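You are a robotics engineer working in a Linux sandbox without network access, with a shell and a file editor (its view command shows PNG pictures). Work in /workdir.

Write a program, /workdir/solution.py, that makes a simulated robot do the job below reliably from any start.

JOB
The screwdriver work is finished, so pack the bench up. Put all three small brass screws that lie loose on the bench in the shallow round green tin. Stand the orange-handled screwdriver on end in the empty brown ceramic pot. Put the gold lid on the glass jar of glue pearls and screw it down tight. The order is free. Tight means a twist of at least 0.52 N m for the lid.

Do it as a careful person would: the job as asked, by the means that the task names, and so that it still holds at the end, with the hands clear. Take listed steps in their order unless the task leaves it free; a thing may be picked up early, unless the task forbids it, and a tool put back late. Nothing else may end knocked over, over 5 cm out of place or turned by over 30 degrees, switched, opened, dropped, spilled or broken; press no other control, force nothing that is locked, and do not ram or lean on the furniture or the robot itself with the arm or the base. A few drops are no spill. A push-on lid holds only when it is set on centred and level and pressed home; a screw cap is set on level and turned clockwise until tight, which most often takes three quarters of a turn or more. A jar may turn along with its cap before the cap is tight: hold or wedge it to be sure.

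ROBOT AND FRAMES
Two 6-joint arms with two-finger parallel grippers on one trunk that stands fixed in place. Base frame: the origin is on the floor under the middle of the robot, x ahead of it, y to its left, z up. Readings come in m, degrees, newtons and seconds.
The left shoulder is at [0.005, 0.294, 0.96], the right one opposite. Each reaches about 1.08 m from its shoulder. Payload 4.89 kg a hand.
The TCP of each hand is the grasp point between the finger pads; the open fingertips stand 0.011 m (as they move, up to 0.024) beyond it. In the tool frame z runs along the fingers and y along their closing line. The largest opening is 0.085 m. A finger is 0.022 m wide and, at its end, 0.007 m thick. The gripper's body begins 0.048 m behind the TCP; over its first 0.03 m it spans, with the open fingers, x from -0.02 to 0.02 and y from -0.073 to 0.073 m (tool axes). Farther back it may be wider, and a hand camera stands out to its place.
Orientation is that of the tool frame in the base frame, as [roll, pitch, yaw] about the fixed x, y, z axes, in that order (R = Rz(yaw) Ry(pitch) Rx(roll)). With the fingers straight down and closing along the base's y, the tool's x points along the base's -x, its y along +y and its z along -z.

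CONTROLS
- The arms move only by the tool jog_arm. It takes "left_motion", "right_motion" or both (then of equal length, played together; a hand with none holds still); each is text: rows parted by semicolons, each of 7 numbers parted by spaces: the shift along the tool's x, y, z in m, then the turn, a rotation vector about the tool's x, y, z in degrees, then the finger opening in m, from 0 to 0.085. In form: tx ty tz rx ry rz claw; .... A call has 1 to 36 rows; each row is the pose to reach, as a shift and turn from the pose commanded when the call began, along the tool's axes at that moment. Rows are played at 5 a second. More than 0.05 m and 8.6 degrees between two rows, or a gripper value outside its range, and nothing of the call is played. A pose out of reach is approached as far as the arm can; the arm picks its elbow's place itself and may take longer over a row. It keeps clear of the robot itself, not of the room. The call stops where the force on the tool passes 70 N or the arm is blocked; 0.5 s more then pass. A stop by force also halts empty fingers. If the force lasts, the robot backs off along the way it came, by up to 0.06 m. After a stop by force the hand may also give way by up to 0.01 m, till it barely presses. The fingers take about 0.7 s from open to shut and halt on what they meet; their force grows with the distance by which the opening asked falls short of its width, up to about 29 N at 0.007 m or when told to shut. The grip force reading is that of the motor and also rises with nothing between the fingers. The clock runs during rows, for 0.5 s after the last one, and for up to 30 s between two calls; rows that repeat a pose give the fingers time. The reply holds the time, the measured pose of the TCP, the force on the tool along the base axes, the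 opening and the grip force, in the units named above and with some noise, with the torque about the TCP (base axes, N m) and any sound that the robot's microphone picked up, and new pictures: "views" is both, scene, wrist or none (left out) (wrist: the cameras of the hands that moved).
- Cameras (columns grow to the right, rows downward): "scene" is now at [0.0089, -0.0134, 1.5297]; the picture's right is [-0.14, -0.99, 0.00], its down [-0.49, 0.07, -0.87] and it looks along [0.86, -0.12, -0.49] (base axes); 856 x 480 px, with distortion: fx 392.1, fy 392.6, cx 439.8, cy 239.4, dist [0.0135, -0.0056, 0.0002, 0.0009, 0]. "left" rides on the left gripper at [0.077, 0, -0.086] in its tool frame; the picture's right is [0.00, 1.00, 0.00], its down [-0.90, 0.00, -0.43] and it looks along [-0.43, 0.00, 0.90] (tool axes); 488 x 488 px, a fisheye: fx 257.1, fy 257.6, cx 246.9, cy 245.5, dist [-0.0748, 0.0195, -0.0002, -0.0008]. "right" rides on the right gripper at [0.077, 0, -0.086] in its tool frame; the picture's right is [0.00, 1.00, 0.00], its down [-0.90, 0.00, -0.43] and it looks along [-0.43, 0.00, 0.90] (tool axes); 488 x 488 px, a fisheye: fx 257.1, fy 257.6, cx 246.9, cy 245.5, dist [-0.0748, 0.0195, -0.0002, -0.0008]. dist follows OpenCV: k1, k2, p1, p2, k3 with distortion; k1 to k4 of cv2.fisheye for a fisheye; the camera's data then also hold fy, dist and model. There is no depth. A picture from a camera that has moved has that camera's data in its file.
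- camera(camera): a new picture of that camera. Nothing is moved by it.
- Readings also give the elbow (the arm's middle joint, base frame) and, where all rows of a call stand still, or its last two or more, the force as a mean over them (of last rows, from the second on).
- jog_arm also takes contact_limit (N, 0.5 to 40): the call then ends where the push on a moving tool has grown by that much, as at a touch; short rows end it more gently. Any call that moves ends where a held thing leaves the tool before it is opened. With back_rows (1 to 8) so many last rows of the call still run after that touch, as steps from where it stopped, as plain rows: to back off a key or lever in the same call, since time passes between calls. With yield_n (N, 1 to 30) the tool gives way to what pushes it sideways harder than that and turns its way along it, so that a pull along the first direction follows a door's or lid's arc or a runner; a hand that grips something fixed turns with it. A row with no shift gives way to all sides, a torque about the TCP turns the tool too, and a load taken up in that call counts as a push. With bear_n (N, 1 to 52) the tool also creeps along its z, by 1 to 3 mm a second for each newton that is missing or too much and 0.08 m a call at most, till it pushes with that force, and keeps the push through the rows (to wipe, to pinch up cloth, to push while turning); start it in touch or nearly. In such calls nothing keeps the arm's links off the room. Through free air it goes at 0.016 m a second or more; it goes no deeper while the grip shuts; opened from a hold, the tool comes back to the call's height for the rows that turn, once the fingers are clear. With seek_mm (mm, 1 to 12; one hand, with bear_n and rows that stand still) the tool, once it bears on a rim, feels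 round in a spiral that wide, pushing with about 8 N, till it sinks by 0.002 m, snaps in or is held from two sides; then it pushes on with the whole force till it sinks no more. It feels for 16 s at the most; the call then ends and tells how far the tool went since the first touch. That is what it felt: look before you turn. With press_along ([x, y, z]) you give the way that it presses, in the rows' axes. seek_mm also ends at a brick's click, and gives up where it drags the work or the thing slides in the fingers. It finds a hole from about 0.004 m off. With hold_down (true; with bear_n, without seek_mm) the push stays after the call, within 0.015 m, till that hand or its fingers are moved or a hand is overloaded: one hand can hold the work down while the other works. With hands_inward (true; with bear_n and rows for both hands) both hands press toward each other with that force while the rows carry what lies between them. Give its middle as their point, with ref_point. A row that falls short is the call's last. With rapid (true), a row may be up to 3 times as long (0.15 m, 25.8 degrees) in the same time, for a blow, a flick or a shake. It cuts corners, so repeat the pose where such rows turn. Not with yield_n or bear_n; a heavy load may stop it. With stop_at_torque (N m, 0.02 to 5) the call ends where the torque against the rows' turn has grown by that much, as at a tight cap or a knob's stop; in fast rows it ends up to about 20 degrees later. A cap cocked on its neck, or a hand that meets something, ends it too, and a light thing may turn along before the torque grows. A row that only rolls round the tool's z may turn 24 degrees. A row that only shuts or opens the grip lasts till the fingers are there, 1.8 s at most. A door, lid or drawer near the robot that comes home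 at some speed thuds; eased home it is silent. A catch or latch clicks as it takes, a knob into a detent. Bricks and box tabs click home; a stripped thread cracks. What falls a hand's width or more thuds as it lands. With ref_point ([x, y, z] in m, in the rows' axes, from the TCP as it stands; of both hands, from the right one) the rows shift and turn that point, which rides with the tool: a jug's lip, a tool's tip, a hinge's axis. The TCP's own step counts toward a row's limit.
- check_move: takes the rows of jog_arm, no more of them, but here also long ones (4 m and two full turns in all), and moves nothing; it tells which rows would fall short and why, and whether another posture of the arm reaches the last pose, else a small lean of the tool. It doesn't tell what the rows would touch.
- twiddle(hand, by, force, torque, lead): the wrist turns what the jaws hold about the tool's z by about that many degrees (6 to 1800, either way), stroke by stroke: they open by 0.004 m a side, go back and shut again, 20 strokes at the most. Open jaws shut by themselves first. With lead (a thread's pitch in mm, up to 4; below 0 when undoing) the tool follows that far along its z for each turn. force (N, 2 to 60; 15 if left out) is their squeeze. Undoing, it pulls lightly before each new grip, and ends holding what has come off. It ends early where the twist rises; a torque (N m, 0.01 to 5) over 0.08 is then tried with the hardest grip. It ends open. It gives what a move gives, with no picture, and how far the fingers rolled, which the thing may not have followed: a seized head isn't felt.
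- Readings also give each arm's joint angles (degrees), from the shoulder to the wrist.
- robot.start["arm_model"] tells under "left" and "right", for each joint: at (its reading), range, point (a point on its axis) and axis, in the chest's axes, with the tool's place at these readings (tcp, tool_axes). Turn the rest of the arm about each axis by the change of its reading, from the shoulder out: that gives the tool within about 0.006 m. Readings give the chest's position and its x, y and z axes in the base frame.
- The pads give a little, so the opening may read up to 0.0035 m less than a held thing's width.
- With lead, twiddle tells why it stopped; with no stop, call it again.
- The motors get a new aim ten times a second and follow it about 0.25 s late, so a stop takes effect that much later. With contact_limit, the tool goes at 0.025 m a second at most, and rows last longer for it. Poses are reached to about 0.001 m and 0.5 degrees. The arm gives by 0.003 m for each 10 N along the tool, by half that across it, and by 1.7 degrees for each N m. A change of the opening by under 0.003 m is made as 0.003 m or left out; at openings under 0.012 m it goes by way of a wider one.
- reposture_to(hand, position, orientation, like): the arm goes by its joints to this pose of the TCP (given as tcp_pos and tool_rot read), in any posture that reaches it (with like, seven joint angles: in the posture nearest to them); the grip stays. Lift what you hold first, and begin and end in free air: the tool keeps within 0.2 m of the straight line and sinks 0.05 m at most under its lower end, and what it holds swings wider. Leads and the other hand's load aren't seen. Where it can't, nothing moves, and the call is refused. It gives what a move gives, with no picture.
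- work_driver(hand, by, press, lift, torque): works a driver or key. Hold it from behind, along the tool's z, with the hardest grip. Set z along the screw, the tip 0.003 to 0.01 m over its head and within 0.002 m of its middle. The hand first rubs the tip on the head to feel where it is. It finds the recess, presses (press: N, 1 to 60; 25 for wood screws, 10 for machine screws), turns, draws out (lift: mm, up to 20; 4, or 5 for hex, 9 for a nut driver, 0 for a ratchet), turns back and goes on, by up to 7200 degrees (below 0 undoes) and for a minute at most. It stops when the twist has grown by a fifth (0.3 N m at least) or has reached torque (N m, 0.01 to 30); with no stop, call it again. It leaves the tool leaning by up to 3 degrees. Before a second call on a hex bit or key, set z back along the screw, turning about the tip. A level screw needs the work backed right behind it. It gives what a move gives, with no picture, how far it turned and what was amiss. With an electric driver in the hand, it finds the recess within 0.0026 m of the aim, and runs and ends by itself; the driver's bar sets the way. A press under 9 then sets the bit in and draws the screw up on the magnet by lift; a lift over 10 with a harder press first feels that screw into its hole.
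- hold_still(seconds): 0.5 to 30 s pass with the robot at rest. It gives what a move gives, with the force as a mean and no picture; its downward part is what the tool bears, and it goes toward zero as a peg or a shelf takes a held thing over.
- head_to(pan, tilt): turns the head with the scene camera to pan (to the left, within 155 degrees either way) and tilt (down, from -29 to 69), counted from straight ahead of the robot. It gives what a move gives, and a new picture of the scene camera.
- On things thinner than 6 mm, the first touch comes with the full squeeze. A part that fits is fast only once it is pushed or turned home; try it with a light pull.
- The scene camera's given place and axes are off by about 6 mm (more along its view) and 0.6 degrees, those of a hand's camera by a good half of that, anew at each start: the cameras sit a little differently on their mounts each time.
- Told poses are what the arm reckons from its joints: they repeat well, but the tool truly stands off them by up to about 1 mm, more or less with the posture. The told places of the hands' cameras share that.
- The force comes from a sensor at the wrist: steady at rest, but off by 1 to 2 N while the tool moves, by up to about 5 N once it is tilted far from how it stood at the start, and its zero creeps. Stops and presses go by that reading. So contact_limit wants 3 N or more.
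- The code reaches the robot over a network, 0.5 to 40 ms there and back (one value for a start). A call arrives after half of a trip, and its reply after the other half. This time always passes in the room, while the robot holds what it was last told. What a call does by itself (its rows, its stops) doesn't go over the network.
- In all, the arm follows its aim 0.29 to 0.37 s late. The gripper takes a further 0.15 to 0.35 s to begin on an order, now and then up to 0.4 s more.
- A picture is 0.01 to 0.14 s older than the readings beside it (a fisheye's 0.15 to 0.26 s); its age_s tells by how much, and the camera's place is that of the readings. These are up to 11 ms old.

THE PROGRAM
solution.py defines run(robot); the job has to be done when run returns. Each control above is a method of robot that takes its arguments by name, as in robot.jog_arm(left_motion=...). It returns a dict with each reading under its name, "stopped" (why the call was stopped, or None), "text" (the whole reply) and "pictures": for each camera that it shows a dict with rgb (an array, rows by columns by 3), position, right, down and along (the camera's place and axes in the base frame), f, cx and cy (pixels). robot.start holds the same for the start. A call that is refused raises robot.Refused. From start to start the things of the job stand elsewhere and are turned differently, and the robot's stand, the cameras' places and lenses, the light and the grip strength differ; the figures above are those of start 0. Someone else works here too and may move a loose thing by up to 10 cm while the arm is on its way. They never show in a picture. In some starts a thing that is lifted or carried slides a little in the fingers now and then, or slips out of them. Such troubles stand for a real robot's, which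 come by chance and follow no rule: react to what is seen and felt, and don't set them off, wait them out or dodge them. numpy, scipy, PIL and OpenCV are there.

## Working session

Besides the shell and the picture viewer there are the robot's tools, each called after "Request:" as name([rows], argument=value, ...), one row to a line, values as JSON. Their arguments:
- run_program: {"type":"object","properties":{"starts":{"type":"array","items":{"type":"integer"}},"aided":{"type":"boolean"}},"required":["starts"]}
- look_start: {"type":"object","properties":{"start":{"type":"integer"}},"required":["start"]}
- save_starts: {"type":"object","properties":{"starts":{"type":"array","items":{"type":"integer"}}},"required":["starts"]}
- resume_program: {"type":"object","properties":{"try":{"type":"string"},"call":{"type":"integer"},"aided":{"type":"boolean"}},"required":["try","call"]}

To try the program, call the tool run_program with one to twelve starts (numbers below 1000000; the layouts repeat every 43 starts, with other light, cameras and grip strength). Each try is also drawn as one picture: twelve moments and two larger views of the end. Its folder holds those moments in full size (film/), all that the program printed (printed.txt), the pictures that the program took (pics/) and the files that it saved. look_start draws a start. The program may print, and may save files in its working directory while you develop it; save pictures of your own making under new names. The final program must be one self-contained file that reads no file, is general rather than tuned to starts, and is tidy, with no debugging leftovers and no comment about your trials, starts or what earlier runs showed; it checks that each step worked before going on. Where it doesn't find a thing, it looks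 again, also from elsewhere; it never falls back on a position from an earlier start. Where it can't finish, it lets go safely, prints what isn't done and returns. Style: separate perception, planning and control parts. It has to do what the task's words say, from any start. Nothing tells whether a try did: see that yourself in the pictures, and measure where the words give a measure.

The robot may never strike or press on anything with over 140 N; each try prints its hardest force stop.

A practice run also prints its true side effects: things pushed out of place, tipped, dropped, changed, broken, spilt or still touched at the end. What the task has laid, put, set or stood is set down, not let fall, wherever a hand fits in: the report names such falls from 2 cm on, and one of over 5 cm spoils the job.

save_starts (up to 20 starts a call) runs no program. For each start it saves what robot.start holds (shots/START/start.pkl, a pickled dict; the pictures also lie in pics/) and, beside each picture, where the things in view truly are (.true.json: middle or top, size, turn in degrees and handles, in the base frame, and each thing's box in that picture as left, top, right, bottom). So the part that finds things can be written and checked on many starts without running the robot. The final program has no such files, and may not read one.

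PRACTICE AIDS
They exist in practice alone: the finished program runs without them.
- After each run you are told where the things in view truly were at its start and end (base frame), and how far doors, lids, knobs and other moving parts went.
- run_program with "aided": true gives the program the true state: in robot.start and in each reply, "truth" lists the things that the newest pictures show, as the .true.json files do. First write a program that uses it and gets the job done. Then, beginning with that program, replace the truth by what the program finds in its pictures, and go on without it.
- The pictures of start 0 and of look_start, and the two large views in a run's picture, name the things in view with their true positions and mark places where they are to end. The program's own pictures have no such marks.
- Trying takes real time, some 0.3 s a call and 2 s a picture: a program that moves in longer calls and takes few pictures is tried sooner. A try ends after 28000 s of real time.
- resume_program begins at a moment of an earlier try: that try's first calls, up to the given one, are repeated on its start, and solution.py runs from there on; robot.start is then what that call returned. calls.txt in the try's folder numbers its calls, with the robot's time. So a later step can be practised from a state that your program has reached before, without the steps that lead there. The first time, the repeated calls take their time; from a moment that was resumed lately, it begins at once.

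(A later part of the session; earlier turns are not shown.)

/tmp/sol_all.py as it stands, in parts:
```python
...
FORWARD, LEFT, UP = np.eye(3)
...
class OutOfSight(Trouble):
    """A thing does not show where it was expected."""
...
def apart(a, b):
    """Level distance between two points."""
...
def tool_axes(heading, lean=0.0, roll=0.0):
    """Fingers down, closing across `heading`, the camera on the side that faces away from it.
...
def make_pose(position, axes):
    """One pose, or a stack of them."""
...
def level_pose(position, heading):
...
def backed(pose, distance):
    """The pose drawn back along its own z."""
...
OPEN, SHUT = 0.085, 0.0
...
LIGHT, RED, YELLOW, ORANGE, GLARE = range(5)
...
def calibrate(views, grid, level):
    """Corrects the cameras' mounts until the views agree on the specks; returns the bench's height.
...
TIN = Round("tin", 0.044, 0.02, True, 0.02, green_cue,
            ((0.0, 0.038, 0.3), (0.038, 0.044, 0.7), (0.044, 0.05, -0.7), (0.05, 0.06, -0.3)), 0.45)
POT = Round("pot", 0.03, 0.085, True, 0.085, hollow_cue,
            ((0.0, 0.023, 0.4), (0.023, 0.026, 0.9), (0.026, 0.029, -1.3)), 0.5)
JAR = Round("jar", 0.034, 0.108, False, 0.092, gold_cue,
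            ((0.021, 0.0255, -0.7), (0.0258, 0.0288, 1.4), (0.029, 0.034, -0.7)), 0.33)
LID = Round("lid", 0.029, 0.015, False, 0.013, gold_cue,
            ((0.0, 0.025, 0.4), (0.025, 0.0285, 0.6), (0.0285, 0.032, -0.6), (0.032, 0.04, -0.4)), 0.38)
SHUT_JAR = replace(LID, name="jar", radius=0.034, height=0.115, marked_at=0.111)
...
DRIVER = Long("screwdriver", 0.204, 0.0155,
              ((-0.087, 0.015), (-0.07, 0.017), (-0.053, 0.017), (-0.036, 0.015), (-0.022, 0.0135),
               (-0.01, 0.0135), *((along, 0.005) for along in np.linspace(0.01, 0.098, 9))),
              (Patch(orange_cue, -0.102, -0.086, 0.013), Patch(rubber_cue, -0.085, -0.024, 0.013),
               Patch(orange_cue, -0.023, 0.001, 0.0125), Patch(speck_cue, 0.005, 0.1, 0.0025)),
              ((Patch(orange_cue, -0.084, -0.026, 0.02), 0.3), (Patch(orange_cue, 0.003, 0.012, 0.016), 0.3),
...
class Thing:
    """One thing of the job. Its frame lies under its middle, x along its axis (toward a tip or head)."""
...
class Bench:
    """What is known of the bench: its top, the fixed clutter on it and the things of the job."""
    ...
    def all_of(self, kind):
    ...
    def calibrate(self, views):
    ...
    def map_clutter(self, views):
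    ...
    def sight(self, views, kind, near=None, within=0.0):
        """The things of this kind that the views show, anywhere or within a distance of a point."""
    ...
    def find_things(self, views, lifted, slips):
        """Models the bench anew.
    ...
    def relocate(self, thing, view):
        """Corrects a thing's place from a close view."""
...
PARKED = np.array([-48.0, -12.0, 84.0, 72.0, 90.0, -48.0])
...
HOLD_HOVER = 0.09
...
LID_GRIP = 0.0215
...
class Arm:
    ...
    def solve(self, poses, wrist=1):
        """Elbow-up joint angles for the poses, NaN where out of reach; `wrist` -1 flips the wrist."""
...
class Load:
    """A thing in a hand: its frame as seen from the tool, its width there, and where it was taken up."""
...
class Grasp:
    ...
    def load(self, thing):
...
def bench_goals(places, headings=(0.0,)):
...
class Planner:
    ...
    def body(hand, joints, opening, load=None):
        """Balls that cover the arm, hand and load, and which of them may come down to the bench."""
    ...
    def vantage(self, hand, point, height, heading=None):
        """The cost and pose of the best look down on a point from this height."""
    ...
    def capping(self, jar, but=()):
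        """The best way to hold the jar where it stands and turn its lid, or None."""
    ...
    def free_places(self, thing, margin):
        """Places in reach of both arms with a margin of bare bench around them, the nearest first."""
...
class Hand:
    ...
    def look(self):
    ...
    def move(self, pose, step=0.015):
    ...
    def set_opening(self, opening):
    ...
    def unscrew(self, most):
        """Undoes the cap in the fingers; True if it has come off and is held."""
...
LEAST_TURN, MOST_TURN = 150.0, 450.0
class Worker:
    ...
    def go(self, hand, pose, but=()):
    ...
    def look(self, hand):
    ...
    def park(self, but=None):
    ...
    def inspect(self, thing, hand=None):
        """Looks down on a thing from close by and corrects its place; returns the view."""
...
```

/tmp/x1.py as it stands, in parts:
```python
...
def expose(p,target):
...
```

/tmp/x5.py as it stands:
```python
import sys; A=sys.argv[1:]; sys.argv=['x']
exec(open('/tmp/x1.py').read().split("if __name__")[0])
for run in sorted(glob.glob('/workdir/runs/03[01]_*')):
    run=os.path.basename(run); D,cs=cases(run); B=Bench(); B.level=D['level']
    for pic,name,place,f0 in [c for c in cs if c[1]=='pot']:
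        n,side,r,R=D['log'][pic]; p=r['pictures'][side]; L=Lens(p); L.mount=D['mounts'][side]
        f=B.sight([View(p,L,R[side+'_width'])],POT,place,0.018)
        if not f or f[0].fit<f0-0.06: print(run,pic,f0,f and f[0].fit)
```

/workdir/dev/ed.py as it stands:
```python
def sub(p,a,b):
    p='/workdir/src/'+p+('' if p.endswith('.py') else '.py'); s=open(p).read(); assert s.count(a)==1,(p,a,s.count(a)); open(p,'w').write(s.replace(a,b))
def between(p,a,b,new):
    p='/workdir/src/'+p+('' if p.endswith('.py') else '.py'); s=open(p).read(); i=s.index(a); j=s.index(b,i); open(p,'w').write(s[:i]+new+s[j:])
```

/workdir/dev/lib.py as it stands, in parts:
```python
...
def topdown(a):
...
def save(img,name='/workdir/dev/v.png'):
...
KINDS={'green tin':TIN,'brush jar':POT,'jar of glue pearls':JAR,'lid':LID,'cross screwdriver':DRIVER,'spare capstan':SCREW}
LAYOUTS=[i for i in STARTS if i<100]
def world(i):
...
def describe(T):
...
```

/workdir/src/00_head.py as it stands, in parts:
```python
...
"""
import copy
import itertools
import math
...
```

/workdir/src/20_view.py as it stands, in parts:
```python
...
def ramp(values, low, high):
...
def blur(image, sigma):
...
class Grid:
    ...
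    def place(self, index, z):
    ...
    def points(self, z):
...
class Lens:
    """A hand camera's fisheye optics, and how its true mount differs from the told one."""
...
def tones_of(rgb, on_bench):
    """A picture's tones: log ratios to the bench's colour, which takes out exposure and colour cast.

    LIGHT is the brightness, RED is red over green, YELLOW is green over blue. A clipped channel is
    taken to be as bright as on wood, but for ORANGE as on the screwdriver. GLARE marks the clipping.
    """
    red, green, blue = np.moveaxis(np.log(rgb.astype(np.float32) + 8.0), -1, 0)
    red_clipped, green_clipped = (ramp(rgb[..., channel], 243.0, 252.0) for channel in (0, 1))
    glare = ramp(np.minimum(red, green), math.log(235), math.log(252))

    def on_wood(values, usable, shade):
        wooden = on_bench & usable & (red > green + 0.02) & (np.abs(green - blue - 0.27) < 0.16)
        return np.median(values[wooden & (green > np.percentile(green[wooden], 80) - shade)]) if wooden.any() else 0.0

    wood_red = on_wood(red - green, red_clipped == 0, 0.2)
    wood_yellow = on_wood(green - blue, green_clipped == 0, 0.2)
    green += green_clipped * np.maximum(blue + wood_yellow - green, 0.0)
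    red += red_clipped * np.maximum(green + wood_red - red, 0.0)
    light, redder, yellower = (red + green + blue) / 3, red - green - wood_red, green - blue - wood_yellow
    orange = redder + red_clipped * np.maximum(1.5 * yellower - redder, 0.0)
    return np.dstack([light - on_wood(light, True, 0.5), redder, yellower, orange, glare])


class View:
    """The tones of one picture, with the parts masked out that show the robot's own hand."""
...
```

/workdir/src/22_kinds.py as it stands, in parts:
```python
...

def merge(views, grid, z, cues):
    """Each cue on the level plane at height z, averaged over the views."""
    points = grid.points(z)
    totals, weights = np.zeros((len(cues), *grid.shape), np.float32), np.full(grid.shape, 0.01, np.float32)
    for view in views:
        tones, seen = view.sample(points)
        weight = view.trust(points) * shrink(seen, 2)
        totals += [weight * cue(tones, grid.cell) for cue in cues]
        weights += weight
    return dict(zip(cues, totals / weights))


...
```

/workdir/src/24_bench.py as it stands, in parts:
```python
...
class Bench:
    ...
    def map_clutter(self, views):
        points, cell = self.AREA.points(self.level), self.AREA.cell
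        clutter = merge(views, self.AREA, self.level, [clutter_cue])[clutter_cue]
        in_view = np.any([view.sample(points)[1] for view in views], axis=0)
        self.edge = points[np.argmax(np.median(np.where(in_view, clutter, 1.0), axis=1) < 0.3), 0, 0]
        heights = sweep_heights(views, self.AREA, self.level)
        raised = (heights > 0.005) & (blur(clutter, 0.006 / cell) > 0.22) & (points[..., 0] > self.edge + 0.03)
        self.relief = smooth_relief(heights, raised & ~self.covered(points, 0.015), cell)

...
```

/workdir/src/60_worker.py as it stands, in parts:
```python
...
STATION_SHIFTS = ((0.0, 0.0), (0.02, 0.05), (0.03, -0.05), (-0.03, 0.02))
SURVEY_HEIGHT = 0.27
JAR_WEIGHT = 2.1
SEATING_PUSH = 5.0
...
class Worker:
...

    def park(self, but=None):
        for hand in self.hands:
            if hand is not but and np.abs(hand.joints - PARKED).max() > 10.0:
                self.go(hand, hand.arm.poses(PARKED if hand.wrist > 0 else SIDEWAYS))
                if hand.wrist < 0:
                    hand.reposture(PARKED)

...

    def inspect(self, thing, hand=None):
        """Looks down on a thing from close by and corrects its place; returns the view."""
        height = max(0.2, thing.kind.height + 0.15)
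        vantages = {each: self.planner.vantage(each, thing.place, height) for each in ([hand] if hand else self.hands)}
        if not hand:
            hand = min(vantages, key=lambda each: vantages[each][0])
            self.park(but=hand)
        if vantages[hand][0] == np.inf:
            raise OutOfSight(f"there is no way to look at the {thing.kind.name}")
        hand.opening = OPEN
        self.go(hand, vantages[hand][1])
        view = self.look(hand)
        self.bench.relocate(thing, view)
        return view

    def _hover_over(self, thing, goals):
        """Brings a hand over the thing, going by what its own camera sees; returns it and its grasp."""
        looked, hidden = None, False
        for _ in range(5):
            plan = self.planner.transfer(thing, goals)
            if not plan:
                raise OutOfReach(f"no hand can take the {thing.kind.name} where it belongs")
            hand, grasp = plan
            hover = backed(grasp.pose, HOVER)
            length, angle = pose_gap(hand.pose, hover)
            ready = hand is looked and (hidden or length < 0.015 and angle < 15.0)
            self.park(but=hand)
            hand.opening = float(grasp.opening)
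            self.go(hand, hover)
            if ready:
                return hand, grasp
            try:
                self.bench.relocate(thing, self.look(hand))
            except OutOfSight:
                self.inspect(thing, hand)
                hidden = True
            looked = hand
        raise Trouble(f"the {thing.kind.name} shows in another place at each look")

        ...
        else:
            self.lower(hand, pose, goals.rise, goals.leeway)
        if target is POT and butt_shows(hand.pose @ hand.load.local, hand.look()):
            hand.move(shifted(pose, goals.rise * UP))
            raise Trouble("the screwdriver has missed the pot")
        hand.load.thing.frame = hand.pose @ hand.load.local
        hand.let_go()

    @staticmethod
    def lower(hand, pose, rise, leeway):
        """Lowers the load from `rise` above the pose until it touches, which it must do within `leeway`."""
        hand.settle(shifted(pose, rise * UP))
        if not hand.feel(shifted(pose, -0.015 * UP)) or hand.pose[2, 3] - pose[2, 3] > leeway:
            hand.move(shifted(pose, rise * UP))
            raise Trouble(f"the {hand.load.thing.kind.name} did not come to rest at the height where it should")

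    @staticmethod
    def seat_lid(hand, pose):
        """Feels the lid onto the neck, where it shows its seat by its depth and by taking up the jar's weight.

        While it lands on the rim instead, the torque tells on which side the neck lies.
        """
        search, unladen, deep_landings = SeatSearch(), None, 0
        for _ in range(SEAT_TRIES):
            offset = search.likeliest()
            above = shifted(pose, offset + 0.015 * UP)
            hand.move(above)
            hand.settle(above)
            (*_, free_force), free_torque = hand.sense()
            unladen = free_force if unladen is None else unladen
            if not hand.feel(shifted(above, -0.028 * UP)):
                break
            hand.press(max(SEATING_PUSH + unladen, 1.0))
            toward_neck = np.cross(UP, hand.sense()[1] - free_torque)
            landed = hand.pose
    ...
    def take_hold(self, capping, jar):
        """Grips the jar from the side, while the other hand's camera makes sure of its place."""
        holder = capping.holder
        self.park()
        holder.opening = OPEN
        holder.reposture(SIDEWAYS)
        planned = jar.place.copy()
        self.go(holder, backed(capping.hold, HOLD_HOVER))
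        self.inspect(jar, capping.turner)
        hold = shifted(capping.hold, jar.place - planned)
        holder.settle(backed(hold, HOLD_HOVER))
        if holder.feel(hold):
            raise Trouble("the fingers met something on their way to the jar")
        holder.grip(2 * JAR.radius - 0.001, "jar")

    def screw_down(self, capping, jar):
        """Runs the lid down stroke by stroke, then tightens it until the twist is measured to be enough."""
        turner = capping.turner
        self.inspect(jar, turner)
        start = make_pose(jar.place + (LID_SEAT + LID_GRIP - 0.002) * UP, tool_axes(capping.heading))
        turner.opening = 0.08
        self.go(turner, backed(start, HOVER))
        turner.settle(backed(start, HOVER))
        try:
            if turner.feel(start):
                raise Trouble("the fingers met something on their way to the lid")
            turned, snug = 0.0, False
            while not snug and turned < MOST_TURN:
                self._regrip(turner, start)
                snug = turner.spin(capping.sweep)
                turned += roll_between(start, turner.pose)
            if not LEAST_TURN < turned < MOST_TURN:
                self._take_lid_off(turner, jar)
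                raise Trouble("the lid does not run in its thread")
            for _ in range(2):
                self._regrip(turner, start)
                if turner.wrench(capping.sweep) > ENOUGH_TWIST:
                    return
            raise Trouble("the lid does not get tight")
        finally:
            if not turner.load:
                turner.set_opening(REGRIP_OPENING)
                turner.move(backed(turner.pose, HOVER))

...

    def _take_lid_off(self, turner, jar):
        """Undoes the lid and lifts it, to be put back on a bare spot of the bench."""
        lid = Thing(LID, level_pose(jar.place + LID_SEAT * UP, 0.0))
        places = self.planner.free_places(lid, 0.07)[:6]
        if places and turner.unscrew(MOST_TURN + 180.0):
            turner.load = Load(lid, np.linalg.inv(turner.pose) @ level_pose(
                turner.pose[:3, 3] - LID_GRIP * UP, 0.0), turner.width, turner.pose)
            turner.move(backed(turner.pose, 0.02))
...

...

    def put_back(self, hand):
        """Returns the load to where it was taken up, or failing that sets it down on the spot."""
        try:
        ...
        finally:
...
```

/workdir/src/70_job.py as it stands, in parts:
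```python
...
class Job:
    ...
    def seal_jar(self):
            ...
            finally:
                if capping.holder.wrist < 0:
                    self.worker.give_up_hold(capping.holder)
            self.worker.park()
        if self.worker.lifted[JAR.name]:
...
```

```bash
cd /workdir; python3 - <<'E'
exec(open('/workdir/dev/ed.py').read())
sub('20_view','def on_wood(values, usable, shade):','def on_wood(values, usable=True, shade=np.inf):')
sub('20_view','on_wood(light, True, 0.5)','on_wood(light)')
E
OMP_NUM_THREADS=1 python3 /tmp/x5.py & cat > /tmp/c2.py <<'E'
exec(open('/workdir/dev/lib.py').read())
o=[]
for i in LAYOUTS:
    B,H,P=world(i); jar=B.all_of(JAR)[0]; jar.kind=SHUT_JAR; B.things=[t for t in B.things if t.kind is not LID]
    c=P.capping(jar)
    if not c: o.append('%d:None'%i); continue
    h,t=c.holder,c.turner; h.joints=h.arm.solve(c.hold,-1); h.width=0.067
    t.joints=PARKED
    cb,rb,_=P.body(h,h.joints,0.067)
    j=t.arm.solve(make_pose(jar.place+0.117*UP,tool_axes(c.heading-np.arange(0,c.sweep+1,10.)))); ca,ra,_=P.body(t,j,0.07)
    g=np.linalg.norm(ca[:,:,None]-cb,axis=-1)-ra[:,None]-rb
    v=[]
    for hd in (None,c.heading):
        cost,pose=P.vantage(t,jar.place,0.265,hd); v.append('%s/%.1f'%(describe(pose)[:-3],cost))
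    o.append('%d %s c%.1f t%d gap %.3f links %.3f %s'%(i,h.side,c.cost,c.heading,g.min(),min(g[:,-21:].min(),g[...,-21:].min()),v))
print('\n'.join(o))
E
OMP_NUM_THREADS=1 python3 /tmp/c2.py; wait
```

```text
030_start26 60 1.0 0.9148182946338661
030_start72 26 0.82 0.7063812688278708
031_start51 58 0.75 0.5888918386090455
0 right c6.0 t10 gap 0.009 links 0.009 ['h-80 l0/0.2', 'h10 l0/0.7']
1 right c0.2 t100 gap 0.014 links 0.026 ['h-119 l0/0.3', 'h100 l0/0.0']
2:None
3:None
4:None
5:None
7:None
8 right c0.0 t90 gap 0.014 links 0.026 ['h-130 l0/0.3', 'h90 l0/0.0']
10 right c0.7 t90 gap 0.014 links 0.026 ['h-60 l0/0.2', 'h90 l0/0.0']
11 right c1.6 t10 gap 0.010 links 0.010 ['h-80 l0/0.2', 'h10 l0/0.5']
12 right c6.4 t50 gap 0.014 links 0.026 ['h0 l0/0.2', 'h50 l0/0.0']
14 right c0.0 t50 gap 0.014 links 0.026 ['h-90 l0/0.3', 'h50 l0/0.0']
15 right c1.9 t70 gap 0.014 links 0.026 ['h-149 l0/0.3', 'h70 l0/0.0']
16 right c8.0 t10 gap 0.009 links 0.009 ['h-80 l0/0.2', 'h10 l0/0.7']
17 right c0.0 t80 gap 0.014 links 0.026 ['h-29 l0/0.2', 'h80 l0/0.0']
18:None
20:None
21 right c0.8 t40 gap 0.014 links 0.014 ['h80 l0/0.5', 'h40 l0/1.2']
22:None
23 right c0.0 t60 gap 0.014 links 0.026 ['h0 l0/0.2', 'h59 l0/0.0']
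25:None
27:None
28 left c0.0 t0 gap 0.014 links 0.019 ['h130 l0/0.3', 'h0 l0/0.5']
29 right c0.0 t60 gap 0.014 links 0.026 ['h0 l0/0.2', 'h59 l0/0.0']
```

```bash
cd /workdir; python3 - <<'E'
exec(open('/workdir/dev/ed.py').read())
sub('00_head','import copy\n','import contextlib\nimport copy\n')
sub('60_worker','SURVEY_HEIGHT = 0.27\n','LOOK_SHIFTS = ((0.0, 0.0, 0.0), (0.01, 0.06, 0.0), (0.01, -0.06, 0.0))\nSURVEY_HEIGHT = 0.27\n')
sub('60_worker','''    def park(self, but=None):
        for hand in self.hands:
            if hand is not but and np.abs''','''    def park(self, but=None):
        """Draws the arms back; the one that is left out stays, unless its wrist is flipped."""
        for hand in self.hands:
            if (hand is not but or hand.wrist < 0) and np.abs''')
between('60_worker','    def inspect(','    def _hover_over','''    def inspect(self, thing, hand=None, heading=None):
        """Looks down on a thing from close by, if need be from several sides, and corrects its place.

        Returns the view that showed it.
        """
        height = max(0.2, thing.kind.height + 0.15)
        if not hand:
            hand = min(self.hands, key=lambda each: self.planner.vantage(each, thing.place, height)[0])
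            self.park(but=hand)
        hand.opening = OPEN
        for shift in LOOK_SHIFTS[:1] if thing.doubtful else LOOK_SHIFTS:
            cost, pose = self.planner.vantage(hand, thing.place + shift, height, heading)
            if cost < np.inf:
                self.go(hand, pose)
                view = self.look(hand)
                with contextlib.suppress(OutOfSight):
                    self.bench.relocate(thing, view)
                    return view
        raise OutOfSight(f"the {thing.kind.name} does not show where it was expected")

''')
sub('60_worker','self.inspect(jar, capping.turner)','self.inspect(jar, capping.turner, capping.heading)')
sub('60_worker','self.inspect(jar, turner)','self.inspect(jar, turner, capping.heading)')
sub('60_worker','self._take_lid_off(turner, jar)','self._take_lid_off(turner)')
between('60_worker','    def _take_lid_off','    def put_back','''    @staticmethod
    def _take_lid_off(turner):
        if turner.unscrew(MOST_TURN + 180.0):
            lid = Thing(LID, level_pose(turner.pose[:3, 3] - LID_GRIP * UP, 0.0))
            turner.load = Load(lid, np.linalg.inv(turner.pose) @ lid.frame, turner.width, turner.pose)
            turner.move(backed(turner.pose, 0.02))

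    def give_up_hold(self, capping):
        """Lets go of the jar; a lid that had to come off again goes to a bare spot of the bench."""
        holder, turner = capping.holder, capping.turner
        if holder.wrist < 0:
            holder.set_opening(OPEN)
            holder.move(backed(holder.pose, HOLD_HOVER), 0.008)
        if turner.load:
            self.park(but=turner)
            spots = bench_goals(self.planner.free_places(turner.load.thing, 0.06)[:12], np.arange(0.0, 360.0, 30.0))
            self.place(turner, lambda: spots)

''')
sub('70_job','''                if capping.holder.wrist < 0:
                    self.worker.give_up_hold(capping.holder)
''','''                self.worker.give_up_hold(capping)
''')
E
cat > /tmp/x6.py <<'E'
import sys; A=sys.argv[1:]; sys.argv=['x']
exec(open('/tmp/x1.py').read().split("if __name__")[0])
for run in A[1:]:
    run=os.path.basename(run); D=pickle.load(open(f'/workdir/runs/{run}/log.pkl','rb'))
    truth={}
    for n,side,r,R in D['log'][:12]:
        for t in r.get('truth',[]):
            if t['name'] in KINDS: truth[t['name'],round(t['centre'][0],2),round(t['centre'][1],2)]=t
    base=None; ims=[]
    for tg in map(int,A[0].split(',')):
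        L={}; V=[]
        for n,side,r,R in D['log'][:12]:
            p=r['pictures'][side]; L.setdefault(side,Lens(p)); V.append(View(expose(p,tg),L[side],R[side+'_width']))
        B=Bench(); B.calibrate(V); B.find_things(V,defaultdict(list),[])
        o=[]
        for th in B.things:
            c=[t for t in truth.values() if KINDS[t['name']].name==th.kind.name]
            e=min([apart(t['centre'],th.place) for t in c]+[9])*1e3
            o.append('%s %.2f%s'%(th.kind.name[:3] if th.kind is not DRIVER else 'drv',th.fit,' E%.0f'%e if e>4.5 else ''))
        if base is None: base=B.relief
        print(run[4:],tg,'z%.4f e%.3f'%(B.level,B.edge),'|'.join(o),'lost %.2f new %.2f'%(((base>0.01)&(B.relief<base-0.015)).sum()/(base>0.01).sum(),((B.relief>0.01)&(base==0)).sum()/(base>0.01).sum()),flush=True)
        ims.append(topdown(B.relief)*2500)
    cv2.imwrite(f'/tmp/rel_{run}.png',np.hstack(ims))
E
R=(runs/031_*); (OMP_NUM_THREADS=1 timeout 570 python3 /tmp/x6.py 0,170,205 ${R[@]:0:6} > /tmp/x6a.txt & OMP_NUM_THREADS=1 timeout 570 python3 /tmp/x6.py 0,170,205 ${R[@]:6} > /tmp/x6b.txt; wait); cat /tmp/x6a.txt /tmp/x6b.txt
```

```text
start43 0 z0.9349 e0.582 tin 0.86|pot 0.96|jar 0.62|lid 0.70|drv 0.64|scr 0.86|scr 0.83|scr 0.82 lost 0.00 new 0.00
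start43 170 z0.9349 e0.582 tin 0.87|pot 0.94|jar 0.60|lid 0.58|drv 0.58|scr 0.87|scr 0.82|scr 0.82|scr 0.32 E442|scr 0.30 E445 lost 0.17 new 0.01
start43 205 z0.9349 e0.580 tin 0.87|pot 0.93|jar 0.46|drv 0.47|scr 0.86|scr 0.81|scr 0.72|scr 0.53 E566|scr 0.51 E344 lost 0.40 new 0.01
start44 0 z0.9346 e0.630 tin 0.84|pot 1.03|jar 0.73|lid 0.63|drv 0.55|scr 0.88|scr 0.78|scr 0.62|scr 0.36 E231 lost 0.00 new 0.00
start44 170 z0.9346 e0.630 tin 0.85|pot 1.01|jar 0.79|lid 0.62|drv 0.53|scr 0.89|scr 0.77|scr 0.64|scr 0.52 E229|scr 0.39 E246 lost 0.13 new 0.01
start44 205 z0.9346 e0.630 tin 0.85|pot 1.00|jar 0.62|lid 0.47|drv 0.48|scr 0.88|scr 0.71|scr 0.56|scr 0.53 E229|scr 0.44 E301 lost 0.38 new 0.01
start48 0 z0.9356 e0.622 tin 0.79|pot 0.95|jar 0.64|lid 0.69|drv 0.49|scr 0.83|scr 0.72|scr 0.42|scr 0.34 E387|scr 0.34 E392 lost 0.00 new 0.00
start48 170 z0.9356 e0.622 tin 0.80|pot 0.96|jar 0.65|lid 0.64|drv 0.47|scr 0.83|scr 0.71|scr 0.42|scr 0.39 E410|scr 0.38 E361 lost 0.28 new 0.04
start48 205 z0.9356 e0.622 tin 0.80|pot 0.97|jar 0.56|lid 0.51|drv 0.40|scr 0.76|scr 0.67|scr 0.60 E410|scr 0.46 E380|scr 0.43 E395 lost 0.45 new 0.02
start50 0 z0.9347 e0.682 tin 0.77|pot 0.97|jar 0.82|lid 0.72|drv 0.51|scr 0.73|scr 0.71|scr 0.64|scr 0.30 E238 lost 0.00 new 0.00
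start50 170 z0.9347 e0.682 tin 0.79|pot 0.95|jar 0.79|lid 0.70|drv 0.48|scr 0.79|scr 0.72|scr 0.70|scr 0.37 E236|scr 0.35 E282 lost 0.17 new 0.03
start50 205 z0.9347 e0.682 tin 0.78|pot 0.88|jar 0.62|lid 0.51|drv 0.39|scr 0.70|scr 0.69|scr 0.63|scr 0.25 E166|scr 0.25 E221 lost 0.35 new 0.04
start51 0 z0.9352 e0.632 tin 0.83|pot 0.98|jar 0.66|lid 0.70|drv 0.48|scr 0.82|scr 0.78|scr 0.61|scr 0.32 E524|scr 0.21 E288 lost 0.00 new 0.00
start51 170 z0.9352 e0.632 tin 0.84|pot 0.97|jar 0.65|lid 0.66|drv 0.45|scr 0.79|scr 0.79|scr 0.61|scr 0.41 E523|scr 0.40 E491 lost 0.14 new 0.01
start51 205 z0.9352 e0.632 tin 0.85|pot 0.96|jar 0.52|lid 0.51|drv 0.42|scr 0.72|scr 0.72|scr 0.57|scr 0.45 E523|scr 0.44 E489 lost 0.45 new 0.01
start54 0 z0.9346 e0.630 tin 0.82|pot 0.96|jar 0.56|lid 0.61|drv 0.53|scr 0.83|scr 0.81|scr 0.76|scr 0.32 E507|scr 0.22 E355 lost 0.00 new 0.00
start54 170 z0.9346 e0.632 tin 0.82|pot 0.96|jar 0.66|lid 0.66|drv 0.51|scr 0.83|scr 0.81|scr 0.77|scr 0.31 E507|scr 0.29 E474 lost 0.15 new 0.01
start54 205 z0.9346 e0.630 tin 0.83|pot 0.95|jar 0.55|lid 0.55|drv 0.49|scr 0.81|scr 0.76|scr 0.74|scr 0.37 E436|scr 0.36 E507 lost 0.41 new 0.01
start59 0 z0.9348 e0.632 tin 0.78|pot 0.93|jar 0.74|lid 0.69|drv 0.56|scr 0.82|scr 0.76|scr 0.50 lost 0.00 new 0.00
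start59 170 z0.9348 e0.632 tin 0.80|pot 0.92|jar 0.71|lid 0.63|drv 0.52|scr 0.78 E5|scr 0.74|scr 0.52|scr 0.25 E369|scr 0.24 E265 lost 0.24 new 0.01
start59 205 z0.9348 e0.630 tin 0.80|pot 0.90|jar 0.61|lid 0.48|drv 0.45|scr 0.73 E5|scr 0.68|scr 0.53|scr 0.29 E503|scr 0.28 E333 lost 0.52 new 0.01
start61 0 z0.9350 e0.682 tin 0.78|pot 1.00|jar 0.77|lid 0.69|drv 0.54|scr 0.80|scr 0.75|scr 0.74|scr 0.30 E226|scr 0.22 E504 lost 0.00 new 0.00
start61 170 z0.9350 e0.682 tin 0.80|pot 1.00|jar 0.75|lid 0.67|drv 0.50|scr 0.78|scr 0.76|scr 0.71|scr 0.42 E225|scr 0.23 E407 lost 0.16 new 0.02
start61 205 z0.9350 e0.682 tin 0.81|pot 1.00|jar 0.51|lid 0.56|drv 0.40|scr 0.73|scr 0.69|scr 0.68|scr 0.26 E227|scr 0.26 E401 lost 0.33 new 0.01
start64 0 z0.9347 e0.632 tin 0.81|pot 0.96|jar 0.72|lid 0.74|drv 0.53|scr 0.86|scr 0.77|scr 0.73|scr 0.31 E379 lost 0.00 new 0.00
start64 170 z0.9347 e0.632 tin 0.83|pot 0.95|jar 0.68|lid 0.65|drv 0.50|scr 0.84|scr 0.79|scr 0.73|scr 0.41 E357|scr 0.41 E376 lost 0.18 new 0.02
start64 205 z0.9347 e0.632 tin 0.83|pot 0.94|jar 0.50|lid 0.50|drv 0.45|scr 0.76|scr 0.75|scr 0.65|scr 0.47 E333|scr 0.40 E298 lost 0.40 new 0.01
start66 0 z0.9357 e0.576 tin 0.81|pot 0.97|jar 0.79|lid 0.50|drv 0.50|scr 0.75|scr 0.71|scr 0.62|scr 0.29 E386|scr 0.22 E360 lost 0.00 new 0.00
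start66 170 z0.9358 e0.582 tin 0.83|pot 0.97|jar 0.78|drv 0.46|scr 0.77|scr 0.71|scr 0.50|scr 0.48 E316|scr 0.43 E282 lost 0.13 new 0.19
start66 205 z0.9357 e0.576 tin 0.83|pot 0.98|jar 0.66|lid 0.38 E839|drv 0.45|scr 0.72|scr 0.71|scr 0.64|scr 0.54 E317|scr 0.48 E300 lost 0.45 new 0.01[ WARN:0@111.416] global loadsave.cpp:1063 imwrite_ Unsupported depth image for selected encoder is fallbacked to CV_8U.
[ WARN:0@114.315] global loadsave.cpp:1063 imwrite_ Unsupported depth image for selected encoder is fallbacked to CV_8U.
```

```bash
cd /workdir; python3 -c "
import cv2,numpy as np
cv2.imwrite('/workdir/dev/v.png',np.vstack([cv2.imread(f'/tmp/rel_031_start{n}.png') for n in (44,59,66,50)]))"
```

```text
(no output)
```

View /workdir/dev/v.png

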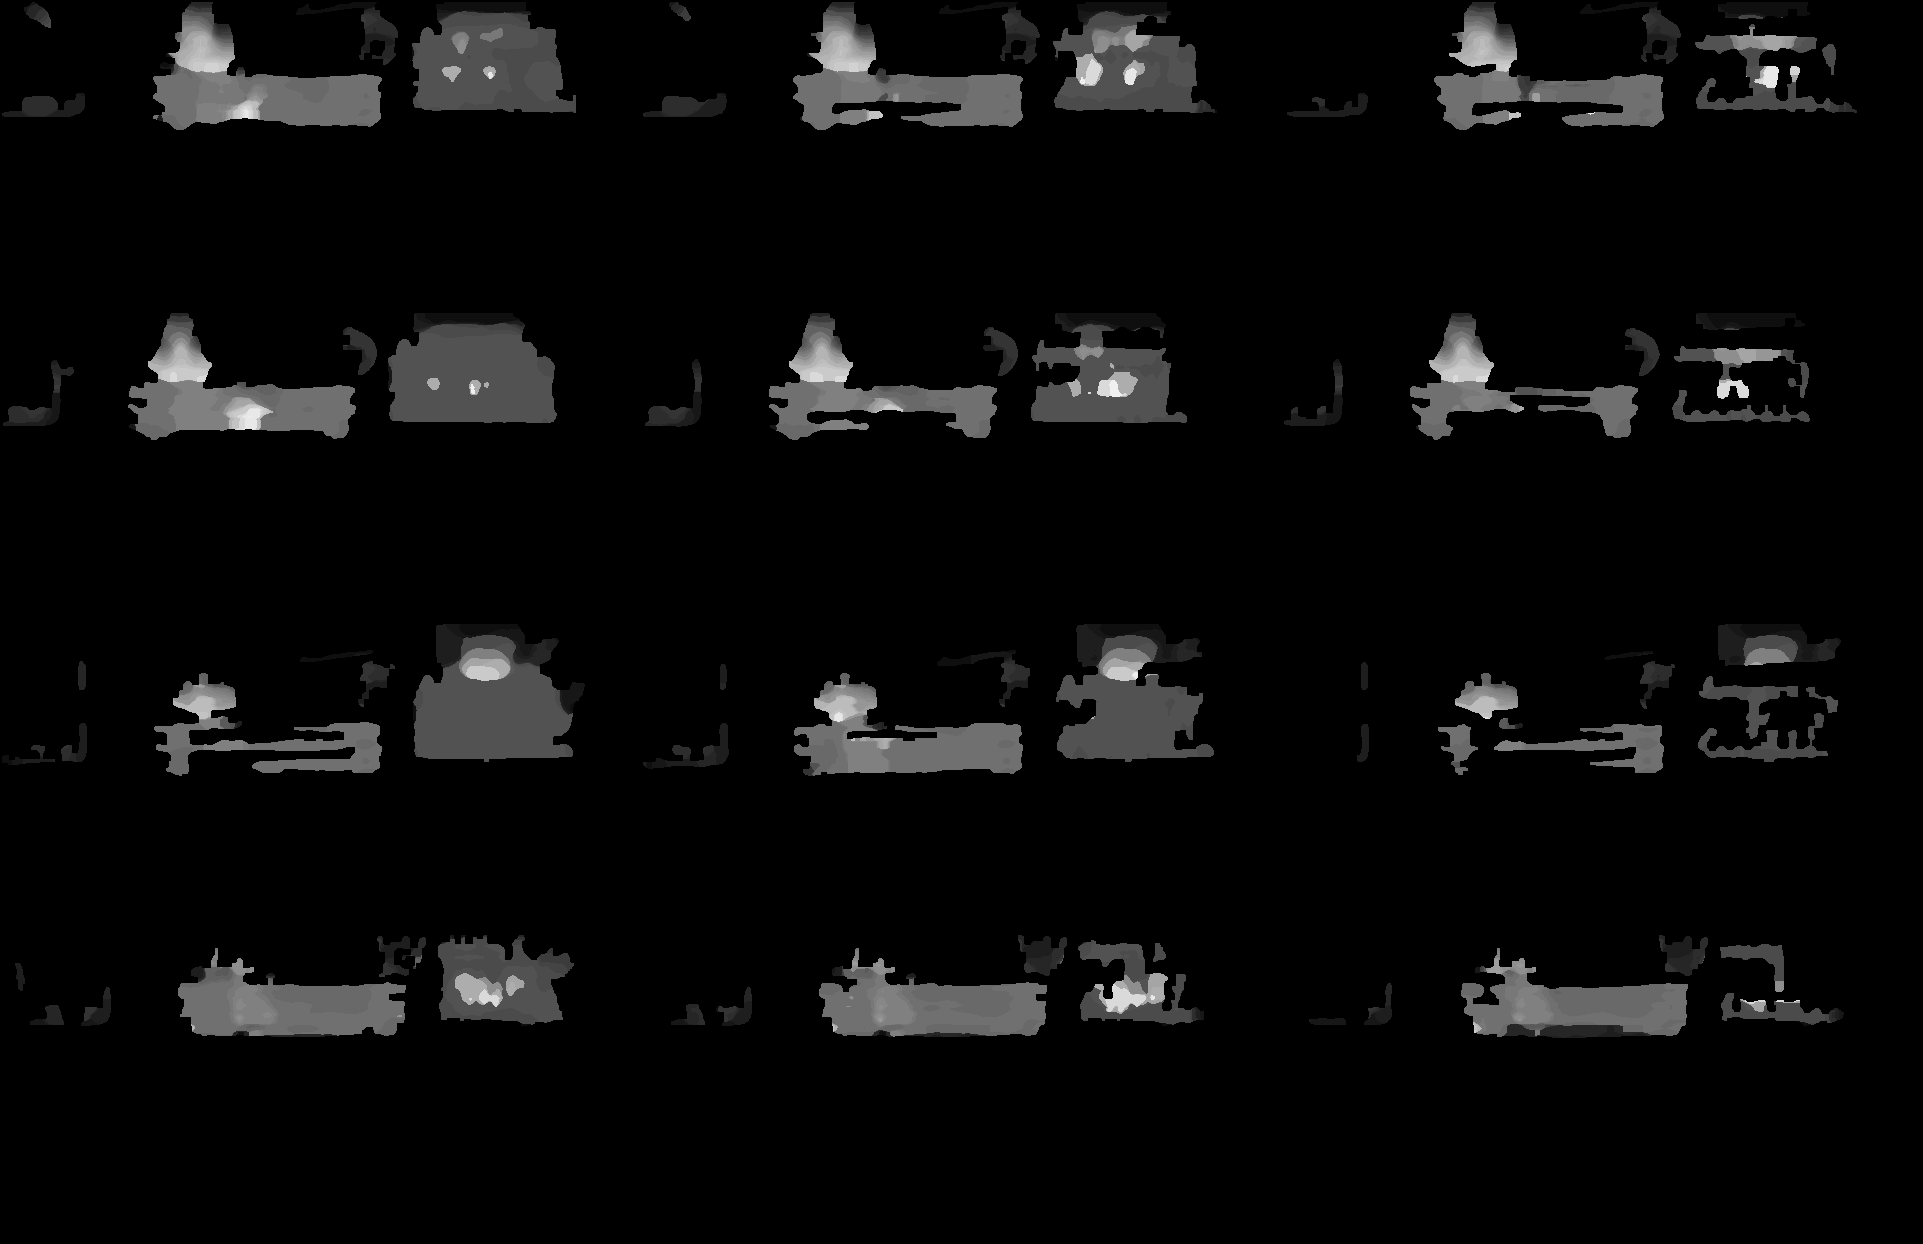

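```bash
cd /workdir; python3 - <<'E'
exec(open('/workdir/dev/ed.py').read())
sub('22_kinds','def merge(','''def glare_cue(tones, cell):
    return tones[..., GLARE] * ramp(tones[..., LIGHT], 0.05, 0.2)


def merge(''')
sub('24_bench','''        clutter = merge(views, self.AREA, self.level, [clutter_cue])[clutter_cue]
''','''        clutter, glare = merge(views, self.AREA, self.level, [clutter_cue, glare_cue]).values()
''')
sub('24_bench','''        raised = (heights > 0.005) & (blur(clutter, 0.006 / cell) > 0.22) & (points[..., 0] > self.edge + 0.03)
''','''        raised = (heights > 0.005) & (blur(clutter + glare, 0.006 / cell) > 0.22) & (points[..., 0] > self.edge + 0.03)
''')
E
cat > /tmp/x7.py <<'E'
import sys; A=sys.argv[1:]; sys.argv=['x']
exec(open('/tmp/x1.py').read().split("if __name__")[0])
rows=[]
for run in A[2:]:
    D=pickle.load(open(f'/workdir/runs/{run}/log.pkl','rb')); ims=[topdown(D['relief'])*2500]
    for tg in map(int,A[1].split(',')):
        L={}; V=[]
        for n,side,r,R in D['log'][:12]:
            p=r['pictures'][side]; L.setdefault(side,Lens(p)); L[side].mount=D['mounts'][side]; V.append(View(expose(p,tg),L[side],R[side+'_width']))
        B=Bench(); B.level=D['level']; B.things=[t for k in (TIN,POT,JAR,LID) for t in B.sight(V,k)]; B.map_clutter(V); ims.append(topdown(B.relief)*2500)
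    rows.append(np.hstack([im[:230,20:] for im in ims]))
save(np.vstack(rows),A[0])
E
OMP_NUM_THREADS=1 python3 /tmp/x7.py /tmp/a.png 0,185 031_start44 031_start59 031_start43 & OMP_NUM_THREADS=1 python3 /tmp/x7.py /tmp/b.png 0,185 031_start66 031_start50 031_start54; wait;  python3 -c "
import cv2,numpy as np
cv2.imwrite('/workdir/dev/v.png',np.vstack([cv2.imread(f'/tmp/{n}.png') for n in 'ab']))"; python3 - <<'E'
import json
for t in json.load(open('/workdir/shots/1/pics/000_scene.true.json'))['things'] if isinstance(json.load(open('/workdir/shots/1/pics/000_scene.true.json')),dict) else json.load(open('/workdir/shots/1/pics/000_scene.true.json')): print(t['name'],t.get('centre'),t.get('size'))
E
```

```text
spare capstan [0.835, -0.272, 0.94] [0.029, 0.01, 0.011]
green tin [0.685, -0.308, 0.945] [0.088, 0.088, 0.02]
spare capstan [0.8, -0.399, 0.94] [0.029, 0.01, 0.011]
spare capstan [0.838, 0.038, 0.94] [0.029, 0.01, 0.011]
cross screwdriver [0.713, 0.07, 0.95] [0.204, 0.034, 0.031]
brush jar [0.823, -0.142, 0.977] [0.06, 0.06, 0.085]
jar of glue pearls [0.828, 0.153, 0.989] [0.068, 0.068, 0.108]
```

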